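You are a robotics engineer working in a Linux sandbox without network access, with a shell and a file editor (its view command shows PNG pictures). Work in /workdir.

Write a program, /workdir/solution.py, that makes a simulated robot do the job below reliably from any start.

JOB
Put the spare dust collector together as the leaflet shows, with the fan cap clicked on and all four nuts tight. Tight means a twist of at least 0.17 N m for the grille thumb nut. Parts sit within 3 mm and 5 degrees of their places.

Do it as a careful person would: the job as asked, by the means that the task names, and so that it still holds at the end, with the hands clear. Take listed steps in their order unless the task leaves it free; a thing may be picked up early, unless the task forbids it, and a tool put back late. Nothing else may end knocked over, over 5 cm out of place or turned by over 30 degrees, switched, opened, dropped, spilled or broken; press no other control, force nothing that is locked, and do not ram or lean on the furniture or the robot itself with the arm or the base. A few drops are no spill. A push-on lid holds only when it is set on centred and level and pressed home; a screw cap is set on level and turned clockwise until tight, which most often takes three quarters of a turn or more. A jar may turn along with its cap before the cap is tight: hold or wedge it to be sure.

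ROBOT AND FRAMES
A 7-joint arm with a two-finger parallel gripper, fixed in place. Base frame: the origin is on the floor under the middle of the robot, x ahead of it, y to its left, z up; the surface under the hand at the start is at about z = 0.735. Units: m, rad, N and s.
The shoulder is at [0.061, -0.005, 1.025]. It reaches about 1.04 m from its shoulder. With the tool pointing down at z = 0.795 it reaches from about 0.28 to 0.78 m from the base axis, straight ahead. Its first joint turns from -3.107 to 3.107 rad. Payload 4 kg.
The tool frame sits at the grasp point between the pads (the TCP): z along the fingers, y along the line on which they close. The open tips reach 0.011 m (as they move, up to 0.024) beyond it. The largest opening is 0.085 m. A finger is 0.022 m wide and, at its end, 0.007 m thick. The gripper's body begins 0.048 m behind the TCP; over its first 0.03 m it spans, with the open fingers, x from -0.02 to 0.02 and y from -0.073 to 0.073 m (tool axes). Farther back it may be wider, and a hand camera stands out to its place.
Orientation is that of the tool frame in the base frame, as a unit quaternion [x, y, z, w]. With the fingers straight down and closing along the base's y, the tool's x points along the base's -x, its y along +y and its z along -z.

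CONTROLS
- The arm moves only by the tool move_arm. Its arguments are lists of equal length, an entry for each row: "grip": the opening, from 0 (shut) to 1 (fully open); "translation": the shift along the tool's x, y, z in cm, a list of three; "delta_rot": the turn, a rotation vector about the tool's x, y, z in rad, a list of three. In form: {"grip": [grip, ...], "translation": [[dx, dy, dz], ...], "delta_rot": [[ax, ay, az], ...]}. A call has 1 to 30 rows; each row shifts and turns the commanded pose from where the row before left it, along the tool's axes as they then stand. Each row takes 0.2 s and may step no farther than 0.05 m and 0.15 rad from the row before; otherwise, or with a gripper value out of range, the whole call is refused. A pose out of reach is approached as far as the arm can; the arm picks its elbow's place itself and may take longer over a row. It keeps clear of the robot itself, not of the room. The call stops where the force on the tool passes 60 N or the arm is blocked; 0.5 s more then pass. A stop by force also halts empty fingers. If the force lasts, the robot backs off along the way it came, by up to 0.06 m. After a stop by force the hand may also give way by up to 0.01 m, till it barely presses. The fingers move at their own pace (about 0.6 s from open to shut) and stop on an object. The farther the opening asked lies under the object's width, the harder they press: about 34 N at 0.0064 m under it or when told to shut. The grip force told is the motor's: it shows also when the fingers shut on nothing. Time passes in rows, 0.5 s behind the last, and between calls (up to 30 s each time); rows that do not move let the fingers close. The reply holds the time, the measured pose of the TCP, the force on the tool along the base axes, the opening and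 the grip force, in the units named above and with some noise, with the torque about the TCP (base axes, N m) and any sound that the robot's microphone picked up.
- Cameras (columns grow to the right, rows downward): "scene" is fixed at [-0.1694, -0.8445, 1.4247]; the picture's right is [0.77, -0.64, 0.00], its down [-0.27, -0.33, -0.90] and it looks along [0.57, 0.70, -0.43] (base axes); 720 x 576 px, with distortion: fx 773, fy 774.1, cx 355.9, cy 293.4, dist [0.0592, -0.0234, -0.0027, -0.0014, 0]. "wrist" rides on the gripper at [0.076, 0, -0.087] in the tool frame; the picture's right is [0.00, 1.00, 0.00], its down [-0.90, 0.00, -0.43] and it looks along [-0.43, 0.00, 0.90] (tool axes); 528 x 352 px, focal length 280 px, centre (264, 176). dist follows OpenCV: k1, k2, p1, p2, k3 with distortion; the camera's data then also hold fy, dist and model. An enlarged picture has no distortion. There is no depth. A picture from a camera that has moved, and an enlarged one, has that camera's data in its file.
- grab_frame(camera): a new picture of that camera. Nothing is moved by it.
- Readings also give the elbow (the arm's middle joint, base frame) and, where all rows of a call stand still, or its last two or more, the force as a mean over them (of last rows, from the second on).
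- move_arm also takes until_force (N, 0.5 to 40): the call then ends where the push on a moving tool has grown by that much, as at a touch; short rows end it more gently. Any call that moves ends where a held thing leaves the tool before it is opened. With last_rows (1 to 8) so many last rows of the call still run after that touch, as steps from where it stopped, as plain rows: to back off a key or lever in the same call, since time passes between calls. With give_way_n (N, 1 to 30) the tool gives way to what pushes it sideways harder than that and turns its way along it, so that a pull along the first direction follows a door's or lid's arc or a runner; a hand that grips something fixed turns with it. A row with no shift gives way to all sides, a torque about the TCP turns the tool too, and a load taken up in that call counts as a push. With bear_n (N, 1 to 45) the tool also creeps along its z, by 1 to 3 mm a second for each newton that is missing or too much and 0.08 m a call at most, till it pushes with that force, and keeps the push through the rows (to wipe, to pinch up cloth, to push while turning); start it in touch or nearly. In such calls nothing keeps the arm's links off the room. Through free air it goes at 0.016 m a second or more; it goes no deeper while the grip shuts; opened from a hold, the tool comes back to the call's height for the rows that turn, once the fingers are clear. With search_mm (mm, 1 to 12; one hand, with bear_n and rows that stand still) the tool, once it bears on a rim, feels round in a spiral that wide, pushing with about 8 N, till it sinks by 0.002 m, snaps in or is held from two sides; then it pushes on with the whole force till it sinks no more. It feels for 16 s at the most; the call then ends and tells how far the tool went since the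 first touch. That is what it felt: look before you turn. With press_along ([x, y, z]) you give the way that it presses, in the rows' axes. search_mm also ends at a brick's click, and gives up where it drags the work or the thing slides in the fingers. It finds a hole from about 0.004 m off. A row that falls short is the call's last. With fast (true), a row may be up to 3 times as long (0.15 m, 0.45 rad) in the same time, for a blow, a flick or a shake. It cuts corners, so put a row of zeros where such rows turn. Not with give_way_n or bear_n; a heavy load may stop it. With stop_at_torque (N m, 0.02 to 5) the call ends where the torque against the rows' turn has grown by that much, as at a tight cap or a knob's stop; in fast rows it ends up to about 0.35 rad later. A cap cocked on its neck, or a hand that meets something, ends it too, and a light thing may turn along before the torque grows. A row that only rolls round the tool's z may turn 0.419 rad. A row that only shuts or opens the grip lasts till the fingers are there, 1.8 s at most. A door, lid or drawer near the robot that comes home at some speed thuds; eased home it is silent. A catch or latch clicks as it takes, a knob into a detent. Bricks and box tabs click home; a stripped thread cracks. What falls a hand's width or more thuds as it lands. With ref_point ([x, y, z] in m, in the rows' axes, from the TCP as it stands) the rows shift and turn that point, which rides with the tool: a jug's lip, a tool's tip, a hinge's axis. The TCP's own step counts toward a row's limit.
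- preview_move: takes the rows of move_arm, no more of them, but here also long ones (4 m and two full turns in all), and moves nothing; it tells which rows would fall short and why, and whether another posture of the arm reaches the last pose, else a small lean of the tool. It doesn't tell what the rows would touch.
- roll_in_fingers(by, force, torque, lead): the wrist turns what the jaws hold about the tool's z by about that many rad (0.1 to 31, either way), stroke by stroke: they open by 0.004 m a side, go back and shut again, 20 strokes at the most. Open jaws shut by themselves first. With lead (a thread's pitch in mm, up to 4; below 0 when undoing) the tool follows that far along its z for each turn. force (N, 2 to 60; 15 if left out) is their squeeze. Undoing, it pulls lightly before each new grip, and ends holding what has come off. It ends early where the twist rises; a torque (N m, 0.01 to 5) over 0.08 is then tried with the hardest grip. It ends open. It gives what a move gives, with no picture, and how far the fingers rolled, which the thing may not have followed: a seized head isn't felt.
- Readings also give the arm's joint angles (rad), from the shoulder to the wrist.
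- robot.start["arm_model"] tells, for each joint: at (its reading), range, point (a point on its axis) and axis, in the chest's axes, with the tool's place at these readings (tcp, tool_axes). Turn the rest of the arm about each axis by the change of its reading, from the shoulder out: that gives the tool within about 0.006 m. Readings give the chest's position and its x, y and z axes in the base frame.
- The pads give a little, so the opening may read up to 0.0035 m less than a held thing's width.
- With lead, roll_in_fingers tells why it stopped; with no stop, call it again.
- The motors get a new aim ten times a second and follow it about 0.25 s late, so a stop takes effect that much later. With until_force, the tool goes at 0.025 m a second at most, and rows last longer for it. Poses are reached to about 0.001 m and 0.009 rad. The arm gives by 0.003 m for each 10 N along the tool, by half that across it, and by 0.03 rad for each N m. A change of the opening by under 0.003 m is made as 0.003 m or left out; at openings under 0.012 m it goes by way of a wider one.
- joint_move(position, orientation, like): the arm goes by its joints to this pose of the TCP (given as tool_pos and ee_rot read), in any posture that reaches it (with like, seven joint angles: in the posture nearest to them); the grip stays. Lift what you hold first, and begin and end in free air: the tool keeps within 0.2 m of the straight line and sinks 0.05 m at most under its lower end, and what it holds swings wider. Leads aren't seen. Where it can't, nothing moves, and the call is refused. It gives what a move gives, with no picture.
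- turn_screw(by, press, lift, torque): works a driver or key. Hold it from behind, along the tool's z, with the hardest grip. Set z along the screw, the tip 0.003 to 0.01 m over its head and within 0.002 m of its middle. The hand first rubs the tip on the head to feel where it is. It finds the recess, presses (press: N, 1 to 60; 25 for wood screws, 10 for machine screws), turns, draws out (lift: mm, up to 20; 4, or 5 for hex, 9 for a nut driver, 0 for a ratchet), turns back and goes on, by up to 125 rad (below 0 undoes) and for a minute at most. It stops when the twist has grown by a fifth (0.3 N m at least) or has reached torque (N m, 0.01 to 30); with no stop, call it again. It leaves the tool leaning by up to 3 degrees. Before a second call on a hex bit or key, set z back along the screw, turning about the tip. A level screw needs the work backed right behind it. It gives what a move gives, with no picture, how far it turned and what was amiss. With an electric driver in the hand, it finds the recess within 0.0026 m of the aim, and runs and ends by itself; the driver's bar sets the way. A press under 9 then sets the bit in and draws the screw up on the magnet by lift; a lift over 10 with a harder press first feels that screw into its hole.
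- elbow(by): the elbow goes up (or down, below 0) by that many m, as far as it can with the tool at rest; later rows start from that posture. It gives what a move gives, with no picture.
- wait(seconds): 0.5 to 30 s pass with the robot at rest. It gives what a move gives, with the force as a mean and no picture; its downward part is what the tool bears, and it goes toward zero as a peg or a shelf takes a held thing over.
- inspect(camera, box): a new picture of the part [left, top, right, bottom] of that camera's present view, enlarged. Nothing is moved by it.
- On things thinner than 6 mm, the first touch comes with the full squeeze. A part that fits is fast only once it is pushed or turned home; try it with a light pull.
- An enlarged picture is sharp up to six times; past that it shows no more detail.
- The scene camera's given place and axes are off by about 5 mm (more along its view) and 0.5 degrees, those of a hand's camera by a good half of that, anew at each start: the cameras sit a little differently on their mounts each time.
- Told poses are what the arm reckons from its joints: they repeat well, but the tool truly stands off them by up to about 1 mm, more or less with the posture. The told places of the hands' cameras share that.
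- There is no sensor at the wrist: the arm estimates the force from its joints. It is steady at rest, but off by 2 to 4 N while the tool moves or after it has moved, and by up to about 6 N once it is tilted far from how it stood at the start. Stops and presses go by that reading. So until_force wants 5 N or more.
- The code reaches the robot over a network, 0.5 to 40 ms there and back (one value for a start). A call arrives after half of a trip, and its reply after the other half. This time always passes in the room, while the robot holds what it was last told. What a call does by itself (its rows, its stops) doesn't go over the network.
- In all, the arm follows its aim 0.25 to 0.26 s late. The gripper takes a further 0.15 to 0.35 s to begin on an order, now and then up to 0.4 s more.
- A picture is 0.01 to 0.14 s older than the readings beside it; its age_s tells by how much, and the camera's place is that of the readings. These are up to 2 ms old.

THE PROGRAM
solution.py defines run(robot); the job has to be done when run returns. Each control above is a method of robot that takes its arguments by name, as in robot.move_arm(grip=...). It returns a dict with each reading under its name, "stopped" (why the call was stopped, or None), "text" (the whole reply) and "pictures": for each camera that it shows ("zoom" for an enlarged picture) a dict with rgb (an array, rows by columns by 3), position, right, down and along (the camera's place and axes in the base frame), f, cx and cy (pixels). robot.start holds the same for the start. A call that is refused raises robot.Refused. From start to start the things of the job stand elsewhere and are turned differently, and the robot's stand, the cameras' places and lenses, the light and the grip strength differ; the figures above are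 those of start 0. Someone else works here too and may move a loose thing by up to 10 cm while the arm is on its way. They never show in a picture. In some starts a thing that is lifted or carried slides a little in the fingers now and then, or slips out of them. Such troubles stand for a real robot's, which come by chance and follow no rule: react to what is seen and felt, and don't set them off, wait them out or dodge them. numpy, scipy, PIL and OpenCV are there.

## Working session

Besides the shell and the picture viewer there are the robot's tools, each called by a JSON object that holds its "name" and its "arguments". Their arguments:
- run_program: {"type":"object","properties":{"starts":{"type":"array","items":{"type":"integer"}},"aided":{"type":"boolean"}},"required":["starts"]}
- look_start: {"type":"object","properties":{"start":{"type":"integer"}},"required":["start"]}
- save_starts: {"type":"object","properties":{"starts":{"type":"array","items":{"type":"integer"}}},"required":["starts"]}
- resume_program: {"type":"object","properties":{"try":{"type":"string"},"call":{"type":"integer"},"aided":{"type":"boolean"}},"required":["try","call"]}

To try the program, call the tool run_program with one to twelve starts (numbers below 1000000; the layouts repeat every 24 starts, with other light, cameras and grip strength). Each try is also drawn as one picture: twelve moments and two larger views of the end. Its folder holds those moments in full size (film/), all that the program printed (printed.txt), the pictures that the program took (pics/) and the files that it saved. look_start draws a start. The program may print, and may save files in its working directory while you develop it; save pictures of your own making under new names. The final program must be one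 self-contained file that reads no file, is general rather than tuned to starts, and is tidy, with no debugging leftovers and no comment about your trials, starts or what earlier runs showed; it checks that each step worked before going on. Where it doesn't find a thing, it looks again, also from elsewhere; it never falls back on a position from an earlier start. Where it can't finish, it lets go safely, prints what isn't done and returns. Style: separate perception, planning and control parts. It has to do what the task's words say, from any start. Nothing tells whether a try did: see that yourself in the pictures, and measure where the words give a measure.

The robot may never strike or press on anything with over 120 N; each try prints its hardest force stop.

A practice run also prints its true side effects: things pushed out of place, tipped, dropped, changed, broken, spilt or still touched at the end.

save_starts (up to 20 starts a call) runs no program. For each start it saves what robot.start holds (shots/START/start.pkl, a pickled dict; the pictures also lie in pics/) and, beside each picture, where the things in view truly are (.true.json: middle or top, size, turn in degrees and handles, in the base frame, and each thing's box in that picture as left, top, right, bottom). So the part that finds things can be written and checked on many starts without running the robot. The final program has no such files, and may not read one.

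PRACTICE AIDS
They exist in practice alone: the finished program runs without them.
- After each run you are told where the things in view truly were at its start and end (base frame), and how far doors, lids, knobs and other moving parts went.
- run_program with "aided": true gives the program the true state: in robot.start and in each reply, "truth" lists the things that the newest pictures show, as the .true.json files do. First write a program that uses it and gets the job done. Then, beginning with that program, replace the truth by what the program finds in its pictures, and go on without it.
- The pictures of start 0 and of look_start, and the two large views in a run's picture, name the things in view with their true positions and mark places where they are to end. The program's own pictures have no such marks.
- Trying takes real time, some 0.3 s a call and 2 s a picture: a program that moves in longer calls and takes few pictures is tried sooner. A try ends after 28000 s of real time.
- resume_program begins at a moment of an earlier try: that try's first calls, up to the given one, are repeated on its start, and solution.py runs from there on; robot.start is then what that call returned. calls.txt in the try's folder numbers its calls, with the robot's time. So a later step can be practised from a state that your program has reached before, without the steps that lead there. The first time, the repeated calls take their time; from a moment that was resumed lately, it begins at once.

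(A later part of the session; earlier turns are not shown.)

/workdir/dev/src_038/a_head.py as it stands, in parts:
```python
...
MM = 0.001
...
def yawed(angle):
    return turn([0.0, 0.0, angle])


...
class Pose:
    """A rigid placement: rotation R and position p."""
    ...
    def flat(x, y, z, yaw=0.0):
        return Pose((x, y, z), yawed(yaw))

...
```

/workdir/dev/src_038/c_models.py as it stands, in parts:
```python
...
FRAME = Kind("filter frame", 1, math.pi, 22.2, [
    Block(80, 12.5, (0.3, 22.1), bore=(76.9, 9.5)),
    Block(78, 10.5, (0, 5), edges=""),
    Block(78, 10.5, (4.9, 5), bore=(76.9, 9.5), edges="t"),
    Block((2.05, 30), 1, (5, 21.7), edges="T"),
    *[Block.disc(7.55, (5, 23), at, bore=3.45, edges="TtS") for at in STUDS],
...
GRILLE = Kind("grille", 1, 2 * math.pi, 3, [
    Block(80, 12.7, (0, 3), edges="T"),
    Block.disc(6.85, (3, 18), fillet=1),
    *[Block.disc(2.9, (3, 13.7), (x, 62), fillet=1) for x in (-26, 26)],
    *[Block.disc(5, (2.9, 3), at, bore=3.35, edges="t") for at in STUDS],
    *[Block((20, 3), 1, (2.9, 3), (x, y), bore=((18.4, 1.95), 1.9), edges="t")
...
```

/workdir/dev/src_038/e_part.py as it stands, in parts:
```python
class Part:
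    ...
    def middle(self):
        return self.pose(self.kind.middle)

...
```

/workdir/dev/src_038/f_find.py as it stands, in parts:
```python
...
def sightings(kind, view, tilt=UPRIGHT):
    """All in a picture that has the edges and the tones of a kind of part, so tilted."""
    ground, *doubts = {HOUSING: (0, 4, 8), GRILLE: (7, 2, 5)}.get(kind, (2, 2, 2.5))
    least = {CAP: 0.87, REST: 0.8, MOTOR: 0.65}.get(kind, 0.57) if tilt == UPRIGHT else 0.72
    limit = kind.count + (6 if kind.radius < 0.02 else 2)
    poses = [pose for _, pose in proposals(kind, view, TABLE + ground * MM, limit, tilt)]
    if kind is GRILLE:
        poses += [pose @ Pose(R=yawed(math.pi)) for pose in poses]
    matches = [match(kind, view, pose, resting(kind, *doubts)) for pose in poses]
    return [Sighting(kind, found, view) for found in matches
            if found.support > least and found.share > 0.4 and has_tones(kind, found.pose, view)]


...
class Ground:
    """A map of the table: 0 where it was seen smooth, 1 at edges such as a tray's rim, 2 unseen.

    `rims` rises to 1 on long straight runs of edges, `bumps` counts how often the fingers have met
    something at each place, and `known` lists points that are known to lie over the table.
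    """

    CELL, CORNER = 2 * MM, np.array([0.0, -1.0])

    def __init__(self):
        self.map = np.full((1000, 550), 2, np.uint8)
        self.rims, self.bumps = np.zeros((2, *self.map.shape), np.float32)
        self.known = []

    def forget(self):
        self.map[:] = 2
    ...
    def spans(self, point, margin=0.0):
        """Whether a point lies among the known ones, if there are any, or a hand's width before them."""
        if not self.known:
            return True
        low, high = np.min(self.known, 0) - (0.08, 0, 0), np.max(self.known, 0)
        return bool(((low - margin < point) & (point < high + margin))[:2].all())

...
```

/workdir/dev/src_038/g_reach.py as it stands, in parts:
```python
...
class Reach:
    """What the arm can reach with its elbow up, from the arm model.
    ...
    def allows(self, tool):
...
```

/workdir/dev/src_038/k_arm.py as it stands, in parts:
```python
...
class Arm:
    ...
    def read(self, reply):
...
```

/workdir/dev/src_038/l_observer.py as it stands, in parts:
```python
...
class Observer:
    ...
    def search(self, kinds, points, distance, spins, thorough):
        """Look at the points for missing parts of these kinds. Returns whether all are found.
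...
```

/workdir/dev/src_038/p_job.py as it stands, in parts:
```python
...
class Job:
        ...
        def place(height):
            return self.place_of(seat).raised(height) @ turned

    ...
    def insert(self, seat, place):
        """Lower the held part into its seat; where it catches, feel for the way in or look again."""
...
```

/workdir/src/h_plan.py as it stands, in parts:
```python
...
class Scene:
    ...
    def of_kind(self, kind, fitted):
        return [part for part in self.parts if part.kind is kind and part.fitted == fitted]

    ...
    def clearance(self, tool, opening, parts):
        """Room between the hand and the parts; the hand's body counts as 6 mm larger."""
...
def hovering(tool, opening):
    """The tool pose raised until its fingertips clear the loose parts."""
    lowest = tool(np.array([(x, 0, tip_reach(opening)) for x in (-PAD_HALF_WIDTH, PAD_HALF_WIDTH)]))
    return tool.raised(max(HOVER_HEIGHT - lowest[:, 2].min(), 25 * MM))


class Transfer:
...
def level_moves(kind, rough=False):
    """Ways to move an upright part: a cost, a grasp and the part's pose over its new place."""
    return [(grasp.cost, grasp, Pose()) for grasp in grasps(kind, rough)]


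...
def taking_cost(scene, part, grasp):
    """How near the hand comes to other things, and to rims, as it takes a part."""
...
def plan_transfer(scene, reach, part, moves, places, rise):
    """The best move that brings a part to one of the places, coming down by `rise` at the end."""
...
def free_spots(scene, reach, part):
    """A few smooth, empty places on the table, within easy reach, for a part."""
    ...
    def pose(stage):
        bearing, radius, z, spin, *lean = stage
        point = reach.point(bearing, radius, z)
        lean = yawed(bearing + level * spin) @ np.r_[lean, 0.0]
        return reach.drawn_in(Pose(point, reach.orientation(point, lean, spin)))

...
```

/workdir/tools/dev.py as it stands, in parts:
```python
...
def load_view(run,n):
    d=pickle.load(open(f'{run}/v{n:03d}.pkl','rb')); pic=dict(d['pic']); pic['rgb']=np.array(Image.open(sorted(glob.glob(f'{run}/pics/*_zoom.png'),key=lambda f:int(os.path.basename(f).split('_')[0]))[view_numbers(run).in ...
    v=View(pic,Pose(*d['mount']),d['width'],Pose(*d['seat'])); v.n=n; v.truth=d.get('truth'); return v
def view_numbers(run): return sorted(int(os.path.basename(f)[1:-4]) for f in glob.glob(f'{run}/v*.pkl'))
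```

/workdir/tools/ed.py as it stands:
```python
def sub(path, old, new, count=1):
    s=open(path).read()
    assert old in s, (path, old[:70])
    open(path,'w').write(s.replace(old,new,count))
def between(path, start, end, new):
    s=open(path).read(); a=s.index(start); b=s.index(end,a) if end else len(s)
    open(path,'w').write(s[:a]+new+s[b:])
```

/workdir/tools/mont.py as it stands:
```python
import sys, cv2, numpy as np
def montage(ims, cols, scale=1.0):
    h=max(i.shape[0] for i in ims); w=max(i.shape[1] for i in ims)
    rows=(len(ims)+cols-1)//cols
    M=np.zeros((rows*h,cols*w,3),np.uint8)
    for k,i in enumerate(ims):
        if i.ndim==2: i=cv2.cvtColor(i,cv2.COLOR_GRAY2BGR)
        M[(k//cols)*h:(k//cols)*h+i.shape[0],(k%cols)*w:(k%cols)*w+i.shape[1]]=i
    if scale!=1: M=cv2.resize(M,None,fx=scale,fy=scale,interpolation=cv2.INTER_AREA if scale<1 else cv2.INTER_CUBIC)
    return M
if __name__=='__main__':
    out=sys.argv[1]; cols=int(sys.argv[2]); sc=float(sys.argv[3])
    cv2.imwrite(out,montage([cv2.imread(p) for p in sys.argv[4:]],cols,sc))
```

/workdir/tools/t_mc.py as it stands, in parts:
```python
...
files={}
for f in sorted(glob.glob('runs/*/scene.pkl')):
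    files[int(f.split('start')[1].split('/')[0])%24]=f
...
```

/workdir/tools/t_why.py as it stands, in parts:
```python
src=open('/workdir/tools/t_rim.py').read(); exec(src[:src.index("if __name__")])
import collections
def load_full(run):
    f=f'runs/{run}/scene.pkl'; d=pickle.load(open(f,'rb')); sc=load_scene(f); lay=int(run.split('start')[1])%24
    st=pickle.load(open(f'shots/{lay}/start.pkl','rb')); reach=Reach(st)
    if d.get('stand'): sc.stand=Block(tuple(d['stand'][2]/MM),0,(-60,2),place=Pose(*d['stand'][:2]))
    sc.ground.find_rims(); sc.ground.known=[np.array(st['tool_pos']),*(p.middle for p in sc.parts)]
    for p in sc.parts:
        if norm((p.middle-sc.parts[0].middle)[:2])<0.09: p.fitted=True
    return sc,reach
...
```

View /workdir/view/top.png

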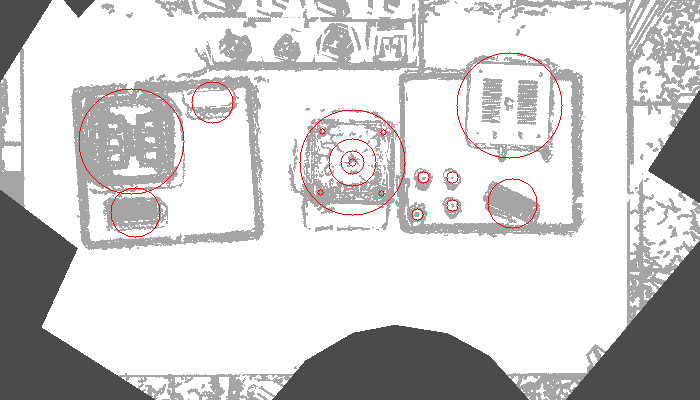

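```bash
cd /workdir && cat > /tmp/t4.py <<'EOF'
src2=open('/workdir/tools/t_why.py').read(); exec(src2[:src2.rindex("if __name__")])
sc,reach=load_full(sys.argv[1]); kind=FRAME; part=sc.of_kind(kind,False)[0]
places=[Pose.flat(*spot,k*math.pi/6) for spot in free_spots(sc,reach,part) for k in range(12)]
T=plan_transfer(sc,reach,part,level_moves(kind,True),places,0.06); print(T and (T.cost,math.degrees(T.grasp.pitch)))
print(sc.stand.place.p,sc.stand.half,sc.stand.place.R, [sc.stand.place((s*sc.stand.half[0],-0.17,0))*1000 for s in (-1,1)])
n=0
for c,g,a in sorted(level_moves(kind,True),key=lambda m:m[0]):
    t=part.pose@g.tool
    if reach.allows(t) and n<12:
        n+=1; print(round(math.degrees(g.pitch)),g.grip.at*1000,round(math.degrees(g.skew)),reach.allows(hovering(t,g.opening)),round(taking_cost(sc,part,g),2),sc.clearance(t,g.opening,[]),sc.clearance(t,g.opening,[part]))
for f in ('shots/18/start.pkl',): print(Reach(pickle.load(open(f,'rb'))).shoulder*1000, pickle.load(open(f,'rb'))['tool_pos'])
EOF
export OMP_NUM_THREADS=1 OPENBLAS_NUM_THREADS=1; python3 /tmp/t4.py 042_start402; awk -F'[# ]' '($2>=219 && $2<=290) || $2<20' runs/042_start402/log.txt | sed 's/  */ /g' | cut -c1-700; ls runs/042_start402 | grep -v "^[mv][0-9]" | head -30
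```

```text
(np.float64(1.0367389776224323), 37.0)
[0.95 0.17 0.88] [0.23 0.18] [[-0.    0.5  -0.87]
 [-1.   -0.    0.  ]
 [ 0.    0.87  0.5 ]] [array([863.61, 403.02, 735.  ]), array([863.32, -59.97, 735.  ])]
33 [0. 0.] 0 False 0.03 0.06238349240722542 0.0009671993135799876
37 [0. 0.] 0 True 0.03 0.05881759545868549 0.000969002837851453
41 [0. 0.] 0 True 0.03 0.054982507395059624 0.0009709816821154411
45 [0. 0.] 0 True 0.03 0.05089692075162912 0.0009685041383446801
29 [ 0. 20.] 0 False 0.03 0.06562766865396198 0.000965579885282113
50 [0. 0.] 0 True 0.03 0.045465970378043466 0.0009715072885958528
33 [ 0. 20.] 0 True 0.03 0.06234834388373546 0.0009671993135799876
55 [0. 0.] 0 True 0.03 0.039716145064761635 0.0009747285180454415
37 [  0. -20.] 0 False 0.03 0.05885274398217556 0.0009690028378514474
37 [ 0. 20.] 0 True 0.03 0.058782446935195534 0.000969002837851453
41 [  0. -20.] 0 True 0.03 0.05501765591854969 0.0009709816821154411
41 [ 0. 20.] 0 True 0.03 0.054947358871569665 0.0009709816821154411
[  59.9     0.08 1024.8 ] [0.4495, -0.0968, 1.0362]
#1 t4 r3 unwind [-0.21 0.46 0.03 1.22 -0.01 1.46 -1.49]
#3 t12 r7 elbow {'by': 0.023979221586379218} swivel 0.62 -> 0.32 [-0.34 0.79 -0.75] [-0.21 0.72 -0.38] moved 0.6 dt 1.6
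#6 t13 r12 examine 0.90 housing mid [706.92 131.59 44.49] y74 t0 
#8 t16 r15 match v8 housing: sup 0.85 share 1.00 d [ 1.33 -3.58 -5.56] [0.09 0.33 0. ] surprise 17.4 [708.1 128.1 -5.4 y73.8 t0.2]
#10 t20 r19 match v10 housing: sup 0.91 share 1.00 d [ 1.24 -2.25 -6.07] [0.32 0.05 0.07] surprise 12.9 [708.2 129.6 -5.9 y73.9 t0.3]
#12 t24 r25 match v12 housing: sup 0.88 share 1.00 d [ 4.06 -0.92 -4.86] [-0.03 -0.21 -0.02] surprise 21.4 [711.3 130.6 -4.7 y73.8 t0.3]
#14 t28 r30 match v14 housing: sup 0.92 share 1.00 d [ 3.56 -2.81 -5.36] [-0.23 -0.05 -0.06] surprise 23.6 [710.6 128.6 -5.2 y73.8 t0.3]
#18 t34 r38 find_housing [708.8 128.9 -0.0 y163.8 t0.1] mount [ 1.28 2.1 -4.26] stand (array([0.95, 0.17, 0.88]), array([0.23, 0.18]), np.float64(59.999116243217))
#221 t338 r505 fetch False
#221 t338 r505 install SETBACK the filter frame cannot be taken
#221 t338 r505 put_back 
#236 t380 r559 examine 0.97 filter frame mid [716.58 535.09 16. ] y94 t0 
#236 t380 r559 trace True 0 filter frame near [715.83 535.68 750.77] 
#263 t422 r608 find_parts sing[674.1 94.7 -0.2 y178.4 t0.1] heel[674.7 94.2 31.1 y178.2 t0.0] otor[674.4 94.2 11.2 y178.5 t0.1] eeve[733.6 31.7 11.4 y178.3 t0.2] eeve[736.8 153.6 11.2 y178.5 t0.2] eeve[615.0 157.0 11.3 y178.5 t0.1] eeve[611.4 35.6 11.5 y178.7 t0.1] cap[674.3 94.2 48.2 y178.5 t0.1] rame[716.6 535.1 4.5 y93.9 t0.1] ille[787.8 -219.6 12.5 y87.5 t0.1] rest[793.9 373.5 5.6 y93.4 t2.8] lter[592.2 -226.7 2.7 y154.2 t2.7] lter[574.6 528.4 3.3 y4.0 t1.6] nut[587.0 -106.0 4.0 y0.7 t0.1] nut[643.7 -106.8 4.4 y0.5 t0.2] nut[643.6 -48.2 -0.0 y0.3 t0.2] nut[569.6 -35.3 1.0 y5.9 t0.3]
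#275 t438 r621 elbow {'by': 0.021935253275650206} swivel 0.67 -> 0.35 [ 0.75 0.88 -0.74] [ 0.84 0.82 -0.36] moved 0.4 dt 1.5
#286 t450 r633 fetch False
#286 t450 r633 install SETBACK the filter frame cannot be taken
#286 t450 r633 put_back 
calls.txt
film
film.png
lik232.pkl
lik297.pkl
lik362.pkl
lik427.pkl
lik491.pkl
lik556.pkl
lik621.pkl
loc226.pkl
loc291.pkl
loc356.pkl
loc421.pkl
loc485.pkl
loc550.pkl
loc615.pkl
log.txt
pics
printed.txt
scene.pkl
solution.py
```

```bash
cd /workdir && ls runs/042_start402/pics | head -4; python3 - <<'EOF'
import json,glob,pickle,numpy as np
for d in sorted(glob.glob('runs/042_*')):
    f=sorted(glob.glob(d+'/pics/*wrist*.json'))
    if f: print(d,np.round(json.load(open(f[0]))['position'],3))
P=np.array([pickle.load(open(f,'rb'))['tool_pos'] for f in glob.glob('shots/*/start.pkl')]); print(len(P),P.min(0),P.max(0),np.sort(P[:,0]).round(2))
EOF
cat > /tmp/t5.py <<'EOF'
src2=open('/workdir/tools/t_why.py').read(); exec(src2[:src2.rindex("if __name__")])
files={}
for f in sorted(glob.glob('runs/*/scene.pkl')):
    lay=int(f.split('start')[1].split('/')[0])%24; m=pickle.load(open(f,'rb'))['ground']
    if m.shape==(1000,550): files[lay]=np.minimum(files.get(lay,m),m)
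ims=[]
for lay in sorted(files):
    im=cv2.cvtColor((255-files[lay]*100).astype(np.uint8),cv2.COLOR_GRAY2BGR); im[:,125]=(0,0,255); im[500]=(255,0,0)
    im=np.ascontiguousarray(cv2.rotate(im[100:1000,50:520],cv2.ROTATE_90_COUNTERCLOCKWISE)[:,::-1]); cv2.putText(im,str(lay),(10,460),0,2,(0,255,255),4); ims.append(im)
cv2.imwrite('view/top.png',montage(ims,4,0.4))
EOF
python3 /tmp/t5.py
```

```text
000_scene.json
000_scene.png
000_wrist.json
000_wrist.png
runs/042_start396 [ 0.28  -0.289  1.082]
runs/042_start397 [0.408 0.168 1.146]
runs/042_start398 [0.427 0.195 1.081]
runs/042_start399 [0.384 0.003 1.112]
runs/042_start400 [0.466 0.042 1.09 ]
runs/042_start401 [ 0.351 -0.198  1.152]
runs/042_start402 [ 0.456 -0.109  1.107]
runs/042_start403 [ 0.342 -0.192  1.156]
runs/042_start404 [ 0.385 -0.196  1.155]
runs/042_start405 [0.464 0.058 1.106]
runs/042_start406 [ 0.325 -0.236  1.18 ]
runs/042_start407 [ 0.411 -0.241  1.087]
84 [ 0.2477 -0.3632  0.9851] [0.5463 0.3876 1.0947] [0.25 0.29 0.29 0.29 0.3  0.31 0.31 0.33 0.33 0.34 0.34 0.34 0.34 0.35
 0.35 0.36 0.36 0.36 0.36 0.36 0.36 0.38 0.4  0.41 0.42 0.42 0.42 0.42
 0.42 0.43 0.43 0.43 0.44 0.44 0.44 0.44 0.44 0.44 0.44 0.44 0.45 0.45
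 0.45 0.45 0.45 0.45 0.45 0.45 0.45 0.46 0.46 0.46 0.46 0.46 0.46 0.46
 0.46 0.47 0.47 0.48 0.48 0.48 0.48 0.48 0.49 0.49 0.49 0.49 0.5  0.5
 0.51 0.51 0.52 0.52 0.52 0.52 0.53 0.53 0.53 0.54 0.54 0.54 0.54 0.55]
```

View /workdir/view/top.png

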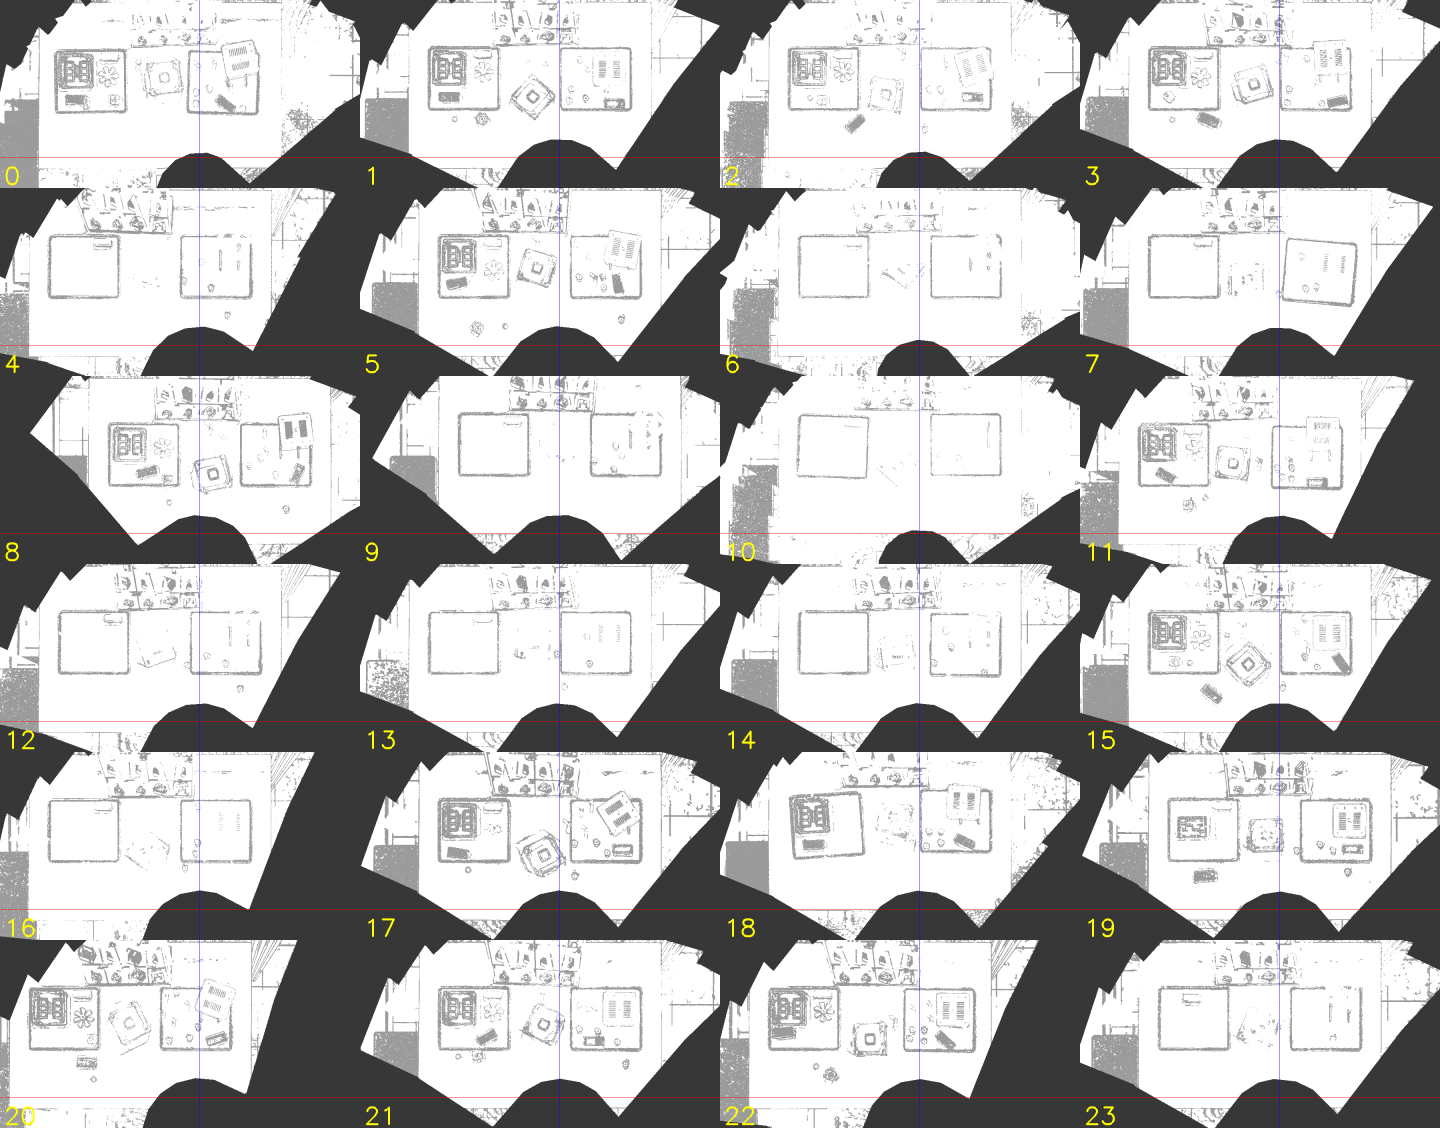

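```bash
cd /workdir && cat > /tmp/t4.py <<'EOF'
src2=open('/workdir/tools/t_why.py').read(); exec(src2[:src2.rindex("if __name__")])
sc,reach=load_full('042_start402'); part=sc.of_kind(FRAME,False)[0]; sc.ground.known[0]=np.array([0.532,-0.109,1.02])
print('spots',free_spots(sc,reach,part))
EOF
export OMP_NUM_THREADS=1 OPENBLAS_NUM_THREADS=1; python3 /tmp/t4.py; python3 - <<'EOF'
exec(open('tools/ed.py').read())
sub('src/f_find.py','''if there are any, or a hand's width before them."""''','''if there are any, or before them within reach."""''')
sub('src/f_find.py','''        low, high = np.min(self.known, 0) - (0.08, 0, 0), np.max(self.known, 0)
''','''        low, high = np.r_[self.NEAREST, np.min(self.known, 0)[1:]], np.max(self.known, 0)
''')
sub('src/f_find.py','''    CELL, CORNER = 2 * MM, np.array([0.0, -1.0])''','''    CELL, CORNER, NEAREST = 2 * MM, np.array([0.0, -1.0]), 0.28''')
EOF
python3 /tmp/t4.py; for s in 400 403; do grep -h find_parts runs/042_start$s/log.txt | head -1 | grep -o "rame\[[^]]*\]"; grep -h "filter frame" runs/042_start$s/log.txt | head -6 | sed 's/  */ /g' | cut -c1-170; done;  awk -F'[# ]' '($2>=84 && $2<=160)' runs/042_start406/log.txt | sed 's/  */ /g' | cut -c1-170; echo; for d in runs/04[2]_* runs/03[78]_*; do grep -h -m1 "match.*filter frame" $d/log.txt | grep -o "sup [0-9.]*" | cut -c5- | tr '\n' ' '; done
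```

```text
spots []
spots [array([0.38, 0.36, 0.73]), array([0.4 , 0.31, 0.73]), array([0.39, 0.25, 0.73])]
rame[626.6 634.7 3.2 y90.3 t0.1]
#217 t327 r507 match v217 filter frame: sup 0.67 share 0.41 d [-1.07 0.81 1.18] [0.03 0.34 0.1 ] surprise 0.7 [625.4 635.5 4.4 y90.4 t0.3]
#219 t331 r511 take SETBACK the fingers met something beside the filter frame
#219 t331 r511 fetch SETBACK the fingers met something beside the filter frame
#219 t331 r511 install SETBACK the fingers met something beside the filter frame
#234 t364 r562 examine 0.98 filter frame mid [626.84 635.5 14.92] y0 t0 
#234 t364 r562 trace True 0 filter frame near [625.5 635.51 750.88] 
rame[696.4 448.5 4.4 y89.6 t0.2]
#190 t293 r485 match v190 filter frame: sup 0.90 share 0.80 d [0.74 2.26 0.29] [-0.01 0. 0.21] surprise 0.8 [697.2 450.8 4.7 y89.9 t0.2]
#192 t298 r489 take SETBACK the fingers met something beside the filter frame
#192 t298 r489 install SETBACK the fingers met something beside the filter frame
#207 t330 r534 examine 0.97 filter frame mid [624.88 421.46 15.67] y-89 t0 
#207 t330 r534 trace True 0 filter frame near [697.15 450.75 751.2 ] 
#235 t379 r590 match v235 filter frame: sup 0.93 share 0.68 d [-0.45 -0.17 0.21] [ 0.08 -0.05 -0.02] surprise 0.2 [624.5 421.3 4.4 y-88.8 t0.2]
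#85 t160 r306 match v85 fan wheel: sup 0.65 share 0.67 d [-0.26 -0.26 -2.09] [-0.07 -0.38 0.1 ] surprise 3.8 [679.4 478.6 22.8 y12.1 t0.4]
#87 t164 r312 match v87 fan wheel: sup 0.60 share 0.65 d [1.06 0.33 2.6 ] [ 0.07 1.47 -0.03] surprise 5.4 [542.5 245.6 113.4 y2.3 t1.8]
#87 t164 r312 match v87 fan wheel: sup 0.60 share 0.65 d [0.01 0.01 0.19] [-0.39 1.2 -0.07] surprise 2.1 [541.5 245.3 111.0 y2.3 t1.6]
#88 t164 r313 match v88 motor: sup 0.89 share 0.29 d [ 0.01 -0.12 -0.03] [ 0.13 -0.32 0.7 ] surprise 0.6 [542.1 244.8 11.4 y3.1 t0.2]
#90 t166 r314 TEXT stopped in row 1: the held thing left the tool; the commanded pose is now the measured one F [ 0.7 -1.7 -1.6] w 19.2
#90 t166 r314 install SETBACK the fan wheel was stopped on its way
#90 t166 r314 put_back 
#94 t172 r318 seek_assembly 
#103 t189 r344 examine 0.00 fan wheel mid [542.03 242.54 39.96] y3 t0 
#109 t194 r349 examine 0.68 fan wheel mid [538.75 281.05 38.94] y161 t29 
#109 t194 r349 trace True 1 fan wheel near [541.74 244.96 854.29] 
#112 t201 r357 match v112 fan wheel: sup 0.65 share 0.47 d [-0.1 0.32 -0.39] [ 0.06 0.63 -0.22] surprise 2.6 [537.8 277.4 31.1 y161.4 t28.9]
#113 t202 r358 take fan wheel from tilt 29 pitch 15 skew 0 at [0. 0.] cost 0.39 w 25.9 ff 18.8 in-hand offset [-0. 0.17 0.38] [0.05 0. 0. ] q [ 0.59 0.96 -0.12 1.19 0.3 1
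#115 t204 r361 match v115 fan wheel: sup 0.68 share 0.51 d [-0.68 -3. -3.39] [-0.77 0.14 -0.03] surprise 8.1 [536.9 273.6 47.6 y161.5 t29.6]
#116 t205 r362 TEXT stopped in row 4: the held thing left the tool; the commanded pose is now the measured one F [ 1.1 -0.9 -0.7] w 22.4
#116 t205 r362 fetch SETBACK the arm was stopped on its way
#116 t205 r362 install SETBACK the arm was stopped on its way
#116 t205 r362 put_back 
#131 t228 r389 examine 0.67 fan wheel mid [533.97 278.45 34.71] y-151 t23 
#131 t228 r389 trace True 0 fan wheel near [537. 278.25 866.6 ] 
#134 t239 r398 match v134 fan wheel: sup 0.60 share 0.86 d [ 0.17 -0.18 0.74] [-0.49 -0.27 -0.32] surprise 2.4 [535.6 275.2 27.7 y-150.9 t23.5]
#135 t240 r399 take fan wheel from tilt 23 pitch -28 skew 0 at [0. 0.] cost 1.47 w 25.9 ff 17.3 in-hand offset [0. 0.02 0.13] [-0.01 0. 0. ] q [ 0.69 0.79 0.32 1.59 -0.46
#137 t242 r401 match v137 fan wheel: sup 0.67 share 0.85 d [-0. -0.51 1.04] [-0.4 -0.16 -0.76] surprise 2.6 [535.3 274.9 48.1 y-151.3 t23.5]
#139 t248 r408 match v139 fan wheel: sup 0.62 share 0.85 d [-0.9 -0.96 -0.74] [ 0.17 -0.16 -0.14] surprise 3.2 [323.7 271.8 29.4 y-30.2 t0.3]
#141 t251 r412 lower left 0.5 F [-0.4 -1. 2. ] lateral [0.18 0.21]
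#143 t253 r414 let_go lean 28
#156 t273 r433 examine 0.76 fan wheel mid [324.36 271.79 9.08] y21 t0 
#156 t273 r433 trace True 0 fan wheel near [324.91 272.65 744.01] 
#156 t273 r433 fetch True
#158 t281 r438 match v158 fan wheel: sup 0.67 share 0.96 d [0.4 0.44 0.7 ] [ 0.11 0.03 -0.02] surprise 0.3 [324.8 272.2 1.3 y21.5 t0.1]

0.94 0.96 0.94 0.94 0.67 0.97 0.90 0.89 0.90 0.92 0.90 0.94 0.91 0.93 0.90 0.86 0.87 0.94 0.93 0.94 0.93 0.89 0.29 0.34 0.86 0.94 0.88 0.68 0.27 0.28 0.19 0.93 0.90 
```

```bash
cd /workdir; python3 - <<'EOF'
exec(open('tools/ed.py').read())
sub('src/f_find.py','''    if kind is GRILLE:
        poses += [pose @ Pose(R=yawed(math.pi)) for pose in poses]''','''    if kind in (FRAME, GRILLE):
        poses += [pose @ Pose(R=yawed(kind.period / 2)) for pose in poses]''')
EOF
cat > tools/t_margin.py <<'EOF'
import glob,re,collections,numpy as np,sys
S=collections.defaultdict(list)
for f in sorted(glob.glob('runs/0[34]*/log.txt')):
    run=f.split('/')[1]
    if run[:3] not in('030','031','033','037','038') and run[:3]<'042': continue
    L=[l for l in open(f) if 'elbow' not in l]
    M=[re.search(r'match v(\d+) (.*): sup ([\d.]+) share ([\d.]+)',l) for l in L]
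    for i,l in enumerate(L):
        m=re.search(r' take (.*) from tilt (\d+)',l)
        if m and int(m[2])<15 and M[i-1] and M[i-2]:
            S[m[1],'1approach .6'].append((float(M[i-2][3]),run)); S[m[1],'2between .45'].append((float(M[i-1][3]),run))
            for k in (1,2,3):
                if M[i+k:] and M[i+k] and M[i+k][2]==m[1] and not any('SETBACK' in x for x in L[i:i+7]): S[m[1],'3held .45'].append((float(M[i+k][3]),run))
        if ' let_go' in l and M[i+1:] and M[i+1] and not 'SETBACK' in ''.join(L[i:i+6]): S[M[i+1][2],'4seated .5'].append((float(M[i+1][3]),run))
        if ' lower' in l and M[i-1]: S[M[i-1][2],'5base .55'].append((float(M[i-1][3]),run))
for k in sorted(S):
    v=sorted(S[k]); print(f'{k[0]:14s}{k[1]:14s} n{len(v):4d} med {v[len(v)//2][0]:.2f} low',' '.join(f'{a:.2f}({r[9:]})' for a,r in v[:5]))
EOF
python3 tools/t_margin.py; cat > /tmp/t6.py <<'EOF'
exec(open('/workdir/tools/dev.py').read())
for run in ('042_start400','038_start352'):
  r='/workdir/runs/'+run; end=int([l for l in open(r+'/log.txt') if 'find_parts' in l][0].split()[0][1:])
  for n in view_numbers(r):
    if 18<n<=end:
        S=sightings(FRAME,load_view(r,n))
        if S: print(run,n,[(round(s.merit,2),(s.middle[:2]*1000).round().tolist(),round(math.degrees(s.pose.yaw))) for s in S])
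EOF
export OMP_NUM_THREADS=1 OPENBLAS_NUM_THREADS=1; python3 /tmp/t6.py | sed 's/np.float64//g'
```

```text
fan cap       1approach .6   n  69 med 0.93 low 0.83(206) 0.88(351) 0.88(388) 0.88(388) 0.89(201)
fan cap       2between .45   n  69 med 0.98 low 0.72(202) 0.74(106) 0.77(394) 0.79(346) 0.81(202)
fan cap       3held .45      n 138 med 1.00 low 0.96(316) 0.96(391) 0.96(388) 0.96(393) 0.96(399)
fan cap       4seated .5     n  69 med 0.96 low 0.84(405) 0.87(357) 0.88(317) 0.89(344) 0.89(358)
fan wheel     1approach .6   n  77 med 0.74 low 0.67(406) 0.69(317) 0.69(356) 0.69(403) 0.70(204)
fan wheel     2between .45   n  77 med 0.71 low 0.64(350) 0.66(204) 0.67(212) 0.67(220) 0.67(356)
fan wheel     3held .45      n 155 med 0.65 low 0.55(350) 0.55(350) 0.57(348) 0.57(388) 0.57(388)
fan wheel     4seated .5     n  68 med 0.73 low 0.65(356) 0.65(388) 0.65(352) 0.65(388) 0.65(404)
fan wheel     5base .55      n   2 med 0.62 low 0.58(204) 0.62(406)
filter        1approach .6   n 139 med 0.99 low 0.87(394) 0.89(329) 0.91(357) 0.92(393) 0.93(393)
filter        2between .45   n 139 med 0.96 low 0.71(357) 0.88(390) 0.89(401) 0.90(385) 0.90(393)
filter        3held .45      n 274 med 0.95 low 0.84(404) 0.85(204) 0.85(329) 0.86(312) 0.86(316)
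filter        4seated .5     n 132 med 0.97 low 0.57(404) 0.92(388) 0.93(407) 0.94(204) 0.94(314)
filter        5base .55      n   4 med 0.96 low 0.89(358) 0.94(406) 0.96(348) 0.97(348)
filter frame  1approach .6   n 117 med 0.92 low 0.86(388) 0.86(348) 0.87(313) 0.87(314) 0.87(346)
filter frame  2between .45   n 117 med 0.89 low 0.83(346) 0.84(204) 0.84(319) 0.84(388) 0.85(312)
filter frame  3held .45      n 216 med 0.87 low 0.68(404) 0.75(356) 0.79(212) 0.79(350) 0.79(404)
filter frame  4seated .5     n  66 med 0.89 low 0.53(352) 0.77(329) 0.79(206) 0.81(350) 0.82(401)
filter frame  5base .55      n 228 med 0.88 low 0.73(351) 0.73(387) 0.73(397) 0.74(399) 0.75(207)
grille        1approach .6   n  83 med 0.99 low 0.93(393) 0.94(200) 0.94(344) 0.95(384) 0.96(350)
grille        2between .45   n  83 med 0.97 low 0.93(393) 0.95(351) 0.95(357) 0.95(106) 0.95(352)
grille        3held .45      n 140 med 0.96 low 0.87(405) 0.89(385) 0.91(313) 0.91(329) 0.91(349)
grille        4seated .5     n  49 med 0.96 low 0.89(399) 0.93(207) 0.94(220) 0.94(331) 0.94(351)
grille        5base .55      n 221 med 0.94 low 0.84(388) 0.85(318) 0.86(210) 0.86(344) 0.86(352)
housing       1approach .6   n  18 med 0.89 low 0.84(212) 0.85(388) 0.85(388) 0.85(404) 0.86(356)
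housing       2between .45   n  18 med 0.86 low 0.64(404) 0.74(356) 0.77(356) 0.80(316) 0.81(201)
housing       5base .55      n 380 med 0.87 low 0.62(203) 0.63(404) 0.65(395) 0.67(314) 0.68(204)
motor         1approach .6   n  77 med 0.96 low 0.87(406) 0.89(331) 0.90(350) 0.90(392) 0.90(352)
motor         2between .45   n  77 med 0.92 low 0.84(352) 0.85(212) 0.86(317) 0.86(404) 0.86(407)
motor         3held .45      n 140 med 0.95 low 0.81(352) 0.85(316) 0.85(349) 0.88(201) 0.88(388)
motor         4seated .5     n  69 med 0.97 low 0.89(356) 0.89(404) 0.90(405) 0.91(407) 0.93(204)
motor         5base .55      n 136 med 0.95 low 0.75(350) 0.75(406) 0.79(388) 0.82(407) 0.84(204)
spacer sleeve 1approach .6   n 283 med 0.94 low 0.66(350) 0.69(202) 0.72(313) 0.74(207) 0.77(391)
spacer sleeve 2between .45   n 283 med 0.91 low 0.74(204) 0.78(201) 0.79(207) 0.80(331) 0.80(405)
spacer sleeve 3held .45      n 558 med 0.86 low 0.63(352) 0.67(313) 0.69(404) 0.70(352) 0.71(201)
spacer sleeve 4seated .5     n 260 med 0.95 low 0.84(404) 0.86(212) 0.87(220) 0.87(388) 0.89(315)
thumb nut     1approach .6   n 255 med 0.85 low 0.74(348) 0.74(350) 0.75(212) 0.75(314) 0.75(329)
thumb nut     2between .45   n 255 med 0.91 low 0.78(316) 0.80(331) 0.83(349) 0.83(388) 0.84(329)
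thumb nut     3held .45      n 510 med 0.97 low 0.86(392) 0.88(204) 0.89(207) 0.89(351) 0.89(354)
thumb nut     4seated .5     n 253 med 0.93 low 0.17(350) 0.20(351) 0.89(331) 0.89(350) 0.90(388)
thumb nut     5base .55      n   2 med 0.97 low 0.94(200) 0.97(200)
wrist rest    1approach .6   n 130 med 0.97 low 0.74(202) 0.75(210) 0.88(349) 0.91(210) 0.91(349)
wrist rest    2between .45   n 130 med 0.94 low 0.72(344) 0.76(203) 0.77(392) 0.78(203) 0.80(394)
wrist rest    3held .45      n 246 med 0.98 low 0.75(393) 0.75(404) 0.78(358) 0.81(385) 0.81(391)
wrist rest    4seated .5     n  61 med 0.95 low 0.75(318) 0.77(200) 0.78(359) 0.81(346) 0.81(385)
wrist rest    5base .55      n  36 med 0.99 low 0.75(404) 0.78(358) 0.81(385) 0.86(388) 0.89(354)
042_start400 21 [((1.08), [626.0, 636.0], -180)]
042_start400 23 [((1.18), [626.0, 636.0], 0), ((0.92), [626.0, 636.0], 90)]
042_start400 41 [((0.9), [627.0, 635.0], 90), ((1.23), [627.0, 635.0], -180)]
042_start400 43 [((0.82), [627.0, 635.0], 90), ((1.14), [627.0, 635.0], -180)]
038_start352 25 [((1.03), [625.0, 637.0], 0)]
038_start352 27 [((1.1), [623.0, 636.0], 1), ((0.88), [623.0, 636.0], 91)]
038_start352 45 [((1.18), [625.0, 637.0], -179)]
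038_start352 47 [((0.81), [626.0, 636.0], 90), ((1.14), [626.0, 636.0], -180)]
```

```bash
cd /workdir && python3 - <<'EOF'
import sys,glob; sys.path.insert(0,'tools')
from mont import montage
import cv2
fs=sorted(glob.glob('runs/042_start406/m*wheel.jpg'))[:3]+sorted(glob.glob('runs/042_start397/m*wheel.jpg'))[:5:2]
ims=[cv2.imread(f) for f in fs]; print(ims[0].shape)
cv2.imwrite('view/fan.png',montage(ims,3,1.0))
EOF
sed -n '/^class Block/,$p' src/b_shapes.py; sed -n '/^def model_edges/,$p' src/d_fit.py
```

```text
(352, 528, 3)
class Block:
    """An upright prism on a rounded rectangle, solid or with a bore (sizes in mm).

    `edges` names the edges that show in pictures: T top, t top of the bore, B bottom, U bottom
    from below only, b bottom of the bore, S upright outline. `fillet` rounds the top edge and
    `foot` the bottom edge.
    """

    def __init__(self, half, radius, heights, at=(0, 0), bore=None, edges="TtBbS", fillet=0.0,
                 foot=0.0, lobes=None, place=None):
        self.half = np.broadcast_to(np.array(half, float), 2) * MM
        self.radius = radius * MM
        self.low, self.high = heights[0] * MM, heights[1] * MM
        self.bore = None if bore is None else (
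            np.broadcast_to(np.array(bore[0], float), 2) * MM, bore[1] * MM)
        self.edges, self.fillet, self.foot, self.lobes = edges, fillet * MM, foot * MM, lobes
        self.place = place or Pose((at[0] * MM, at[1] * MM, 0.0))

    @staticmethod
    def disc(radius, heights, at=(0, 0), bore=None, **options):
        return Block(radius, radius, heights, at, bore and (bore, bore), **options)

    @staticmethod
    def outline(half, radius, step):
        """Points and outward normals round a rounded rectangle."""
        points, normals = [], []
        for k, sign in enumerate(CORNERS):
            centre = (half - radius) * sign
            count = int(round(radius * math.pi / 2 / step + 0.25))
            if half.max() - radius < 1e-5:
                count = max(count, 5)
            angles = (k + (np.arange(count) + 0.5) / max(count, 1)) * math.pi / 2
            arc = np.c_[np.cos(angles), np.sin(angles)]
            points.append(centre + radius * arc)
            normals.append(arc)
            out = np.array([(0, 1), (-1, 0), (0, -1), (1, 0)][k], float)
            length = 2 * (half - radius)[k % 2]
            count = int(round(length / step))
            run = (np.arange(count) + 0.5)[:, None] / max(count, 1) * length
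            points.append(centre + radius * out + run * np.array([-out[1], out[0]]))
            normals.append(np.tile(out, (count, 1)))
        return np.vstack(points), np.vstack(normals)

    def rim(self, step):
        if self.lobes is None:
            return self.outline(self.half, self.radius, step)
        count, depth = self.lobes[0], self.lobes[1] * MM
        angles = np.arange(6 * count) * math.pi / (3 * count)
        radial = np.c_[np.cos(angles), np.sin(angles)]
        reach = self.radius - depth * (1 - np.cos(count * angles)) / 2
        slope = depth * count * np.sin(count * angles) / 2 / reach
        return radial * reach[:, None], unit(radial + slope[:, None] * radial[:, ::-1] * (-1, 1))

    def samples(self, eye, step):
        """Edge points as seen from `eye`: rows of point and tangent."""
        eye = self.place.inverse()(eye)
        rows = []

        def ring(points, normals, height, face=UP, fillet=0.0):
            point = np.c_[points, np.full(len(points), height)]
            out = np.c_[normals, np.zeros(len(points))]
            tangent = np.cross(UP, out)
            point -= fillet * (out + face)
            side = unit(np.cross(tangent, point - eye))
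            side *= np.sign((side * (out + face)).sum(1))[:, None]
            outline = (side @ face > -0.05) & ((side * out).sum(1) > -0.05)
            rows.append(np.hstack([point + fillet * side, tangent])[outline | (fillet == 0)])

        below = eye[2] < self.low
        if "T" in self.edges:
            ring(*self.rim(step), self.high, UP, self.fillet)
        if "B" in self.edges or ("U" in self.edges and below):
            ring(*self.rim(step), self.low, -UP, self.foot)
        if self.bore is not None and ("b" if below else "t") in self.edges:
            ring(*self.outline(*self.bore, step), self.low if below else self.high)
        if "S" in self.edges:
            low, top = self.low + self.foot, self.high - self.fillet
            count = max(2, int(round((top - low) / step)))
            heights = low + (np.arange(count) + 0.5) / count * (top - low)
            radius = self.radius - (0 if self.lobes is None else 0.15 * self.lobes[1] * MM)
            for sign in CORNERS:
                centre = (self.half - self.radius) * sign
                away = eye[:2] - centre
                if norm(away) < max(radius * 1.05, 0.12 * abs(eye[2] - top)):
                    continue
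                for side in (-1, 1):
                    angle = math.atan2(away[1], away[0]) + side * math.acos(radius / norm(away))
                    out = np.array([math.cos(angle), math.sin(angle)])
                    if (out * sign).min() >= 0:
                        line = np.tile(np.r_[centre + radius * out, 0, UP], (count, 1))
                        line[:, 2] = heights
                        rows.append(line)
        rows = np.vstack(rows) if rows else np.zeros((0, 6))
        return np.hstack([self.place(rows[:, :3]), rows[:, 3:] @ self.place.R.T])

    @staticmethod
    def depth(points, half, radius):
        """Signed distance of plane points from a rounded rectangle."""
        q = np.abs(points) - (half - radius)
        outside = np.hypot(np.maximum(q[..., 0], 0), np.maximum(q[..., 1], 0))
        return outside + np.minimum(np.maximum(q[..., 0], q[..., 1]), 0) - radius

    def distance(self, points):
        """Signed distance of points from the block."""
        points = self.place.inverse()(points)
        side = self.depth(points[:, :2], self.half, self.radius)
        if self.bore is not None:
            side = np.maximum(side, -self.depth(points[:, :2], *self.bore))
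        upright = np.maximum(points[:, 2] - self.high, self.low - points[:, 2])
        outside = np.hypot(np.maximum(side, 0), np.maximum(upright, 0))
        return outside + np.minimum(np.maximum(side, upright), 0)

    def skin(self, step=5 * MM):
        """Points on the block's upright faces."""
        rim = self.rim(step)[0]
        heights = np.linspace(self.low, self.high, 1 + int((self.high - self.low) / step + 0.9))
        return self.place(np.vstack([np.c_[rim, np.full(len(rim), z)] for z in heights]))

    def hides(self, points, eye, margin):
        """Which points lie behind the block; a margin grows it (or shrinks it, below 0)."""
        local = self.place.inverse()
        points, eye = local(points), local(eye)
        if margin < 0:
            margin -= 0.3 * self.fillet
        high = np.r_[self.half, self.high] + margin
        low = np.r_[-self.half, self.low] - margin
        ray = eye - points
        ray[np.abs(ray) < 1e-9] = 1e-9
        a, b = (low - points) / ray, (high - points) / ray
        enter = np.maximum(np.minimum(a, b).max(1), 0)
        leave = np.minimum(np.maximum(a, b).min(1), 1)
        hidden = enter < leave
        index = np.flatnonzero(hidden)
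        if len(index):
            shares = enter[index, None] + (leave - enter)[index, None] * np.linspace(0.002, 0.998, 14)
            path = points[index, None, :2] + shares[..., None] * ray[index, None, :2]
            if self.lobes is not None and margin < 0:
                margin -= self.lobes[1] * MM
            inside = self.depth(path, self.half, self.radius) < margin
            if self.bore is not None:
                inside &= self.depth(path, *self.bore) > -margin
            hidden[index] = inside.any(1)
        return hidden


class Blade(Block):
    """A flat blade that widens along its x from a root to a tip with rounded corners."""

    def __init__(self, root, tip, radius, thickness, place):
        super().__init__((tip[0], tip[1] + 1), 0, (-thickness / 2, thickness / 2), edges="TB",
                         place=place)
        self.root, self.tip = np.array(root) * MM, np.array(tip) * MM
        self.corner = radius * MM
        self.flank = unit([self.root[1] - self.tip[1], self.tip[0] - self.root[0]])

    def rim(self, step):
        along = np.array([self.flank[1], -self.flank[0]])
        centre_x = self.tip[0] - self.corner
        start = self.root - self.corner * self.flank
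        centre = start + along * (centre_x - start[0]) / along[0]
        angles = np.array([0.25, 0.5, 0.75]) * math.atan2(self.flank[1], self.flank[0])
        arc = np.c_[np.cos(angles), np.sin(angles)]
        shares = np.linspace(0.1, 1, max(3, int(0.02 / step)))[:, None]
        points = np.vstack([start + shares * (centre - start) + self.corner * self.flank,
                            centre + self.corner * arc,
                            [(self.tip[0], centre[1] * share) for share in (0.25, 0.75)]])
        normals = np.vstack([np.tile(self.flank, (len(shares), 1)), arc, [(1, 0), (1, 0)]])
        return np.vstack([points, points * (1, -1)]), np.vstack([normals, normals * (1, -1)])

    def depth(self, points, half, radius):
        folded = np.stack([points[..., 0], np.abs(points[..., 1])], -1)
        flank, end = (folded - self.root) @ self.flank, folded[..., 0] - self.tip[0]
        corner = 0.62 * (flank + end) + 0.3 * self.corner
        return np.maximum.reduce([flank, end, corner, self.root[0] - folded[..., 0]])
def model_edges(kind, pose, view, others):
    """Edge points of a model that the view should show, their pixels, normals and share of all."""
    rows = kind.visible_edges(pose.inverse()(view.camera.p))
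    points = pose(rows[:, :3])
    pixels = view.project(points)
    tangents = view.project(points + 1e-4 * rows[:, 3:6] @ pose.R.T) - pixels
    seen = view.shows(points, others) if len(points) else np.zeros(0, bool)
    normals = unit(tangents[:, ::-1] * (-1, 1))
    return points[seen], pixels[seen], normals[seen], seen.sum() / max(len(seen), 1)


def coarse_change(view, pixels, normals, motion, covariance):
    """The change of pose, within the covariance, that best lays the points on the picture's edges."""
    random = np.random.default_rng(0)
    chosen = random.permutation(len(pixels))[:220]
    pixels, bins = pixels[chosen], direction_bins(normals[chosen])
    root = np.linalg.cholesky(covariance + 1e-14 * np.eye(6))
    motion = motion[chosen] @ root
    extent = math.sqrt((motion ** 2).sum((1, 2)).mean())
    if extent < 1.5:
        return np.zeros(6)
    motion = motion.reshape(-1, 6).astype(np.float32)
    trials, scale = random.normal(size=(2500, 6)) * 1.2, 1.0
    trials[0] = 0
    while True:
        tolerance = max(1.5, 0.3 * scale * extent)
        moved = (trials.astype(np.float32) @ motion.T).reshape(len(trials), -1, 2) + pixels + 0.5
        columns = np.clip(moved[..., 0].astype(int), 0, view.size[0] - 1)
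        rows = np.clip(moved[..., 1].astype(int), 0, view.size[1] - 1)
        merit = np.maximum(0, 1 - view.distances[bins, rows, columns] / (1.5 * tolerance)).mean(1)
        best = trials[np.argsort(0.002 * (trials ** 2).sum(1) - merit)[:25]]
        if scale * extent < 2.0:
            return root @ best[0]
        scale *= 0.5
        trials = np.repeat(best, 32, axis=0) + random.normal(size=(800, 6)) * scale * 0.7
        trials[:25] = best


def match(kind, view, guess, covariance, others=()):
    """Lay a model on a picture, starting from a guess of the given covariance."""
    pose = guess
    points, pixels, normals, share = model_edges(kind, pose, view, others)
    if len(points) < 12:
        return Match(guess)
    pose = nudged(kind, pose, coarse_change(
        view, pixels, normals, view.motion(points, pose(kind.middle)), covariance))
    prior = np.linalg.inv(covariance + 1e-14 * np.eye(6))
    pixel_size = norm(pose(kind.middle) - view.camera.p) / view.f
    noise = math.hypot(0.3, 0.05 * MM / pixel_size)
    for reach in (9, 6, 4):
        points, pixels, normals, share = model_edges(kind, pose, view, others)
        if len(points) < 12:
            return Match(guess)
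        local = pose.inverse()(points)
        for _ in range(3):
            points = pose(local)
            offsets, found = view.nearest_edges(view.project(points), normals, reach * noise + 0.5)
            slope = np.einsum("ni,nij->nj", normals, view.motion(points, pose(kind.middle)))
            weights = found / (1 + (offsets / (0.4 * reach * noise)) ** 2)
            weights *= min(1.0, 30 / len(points)) / noise ** 2
            information = slope.T @ (slope * weights[:, None])
            pull = slope.T @ (offsets * weights) - prior @ change_between(kind, guess, pose)
            pose = nudged(kind, pose, np.linalg.solve(information + prior, pull))
    support = float((found & (np.abs(offsets) < 3 * noise)).mean())
    return Match(pose, support, share, information, np.linalg.inv(information + prior))
```

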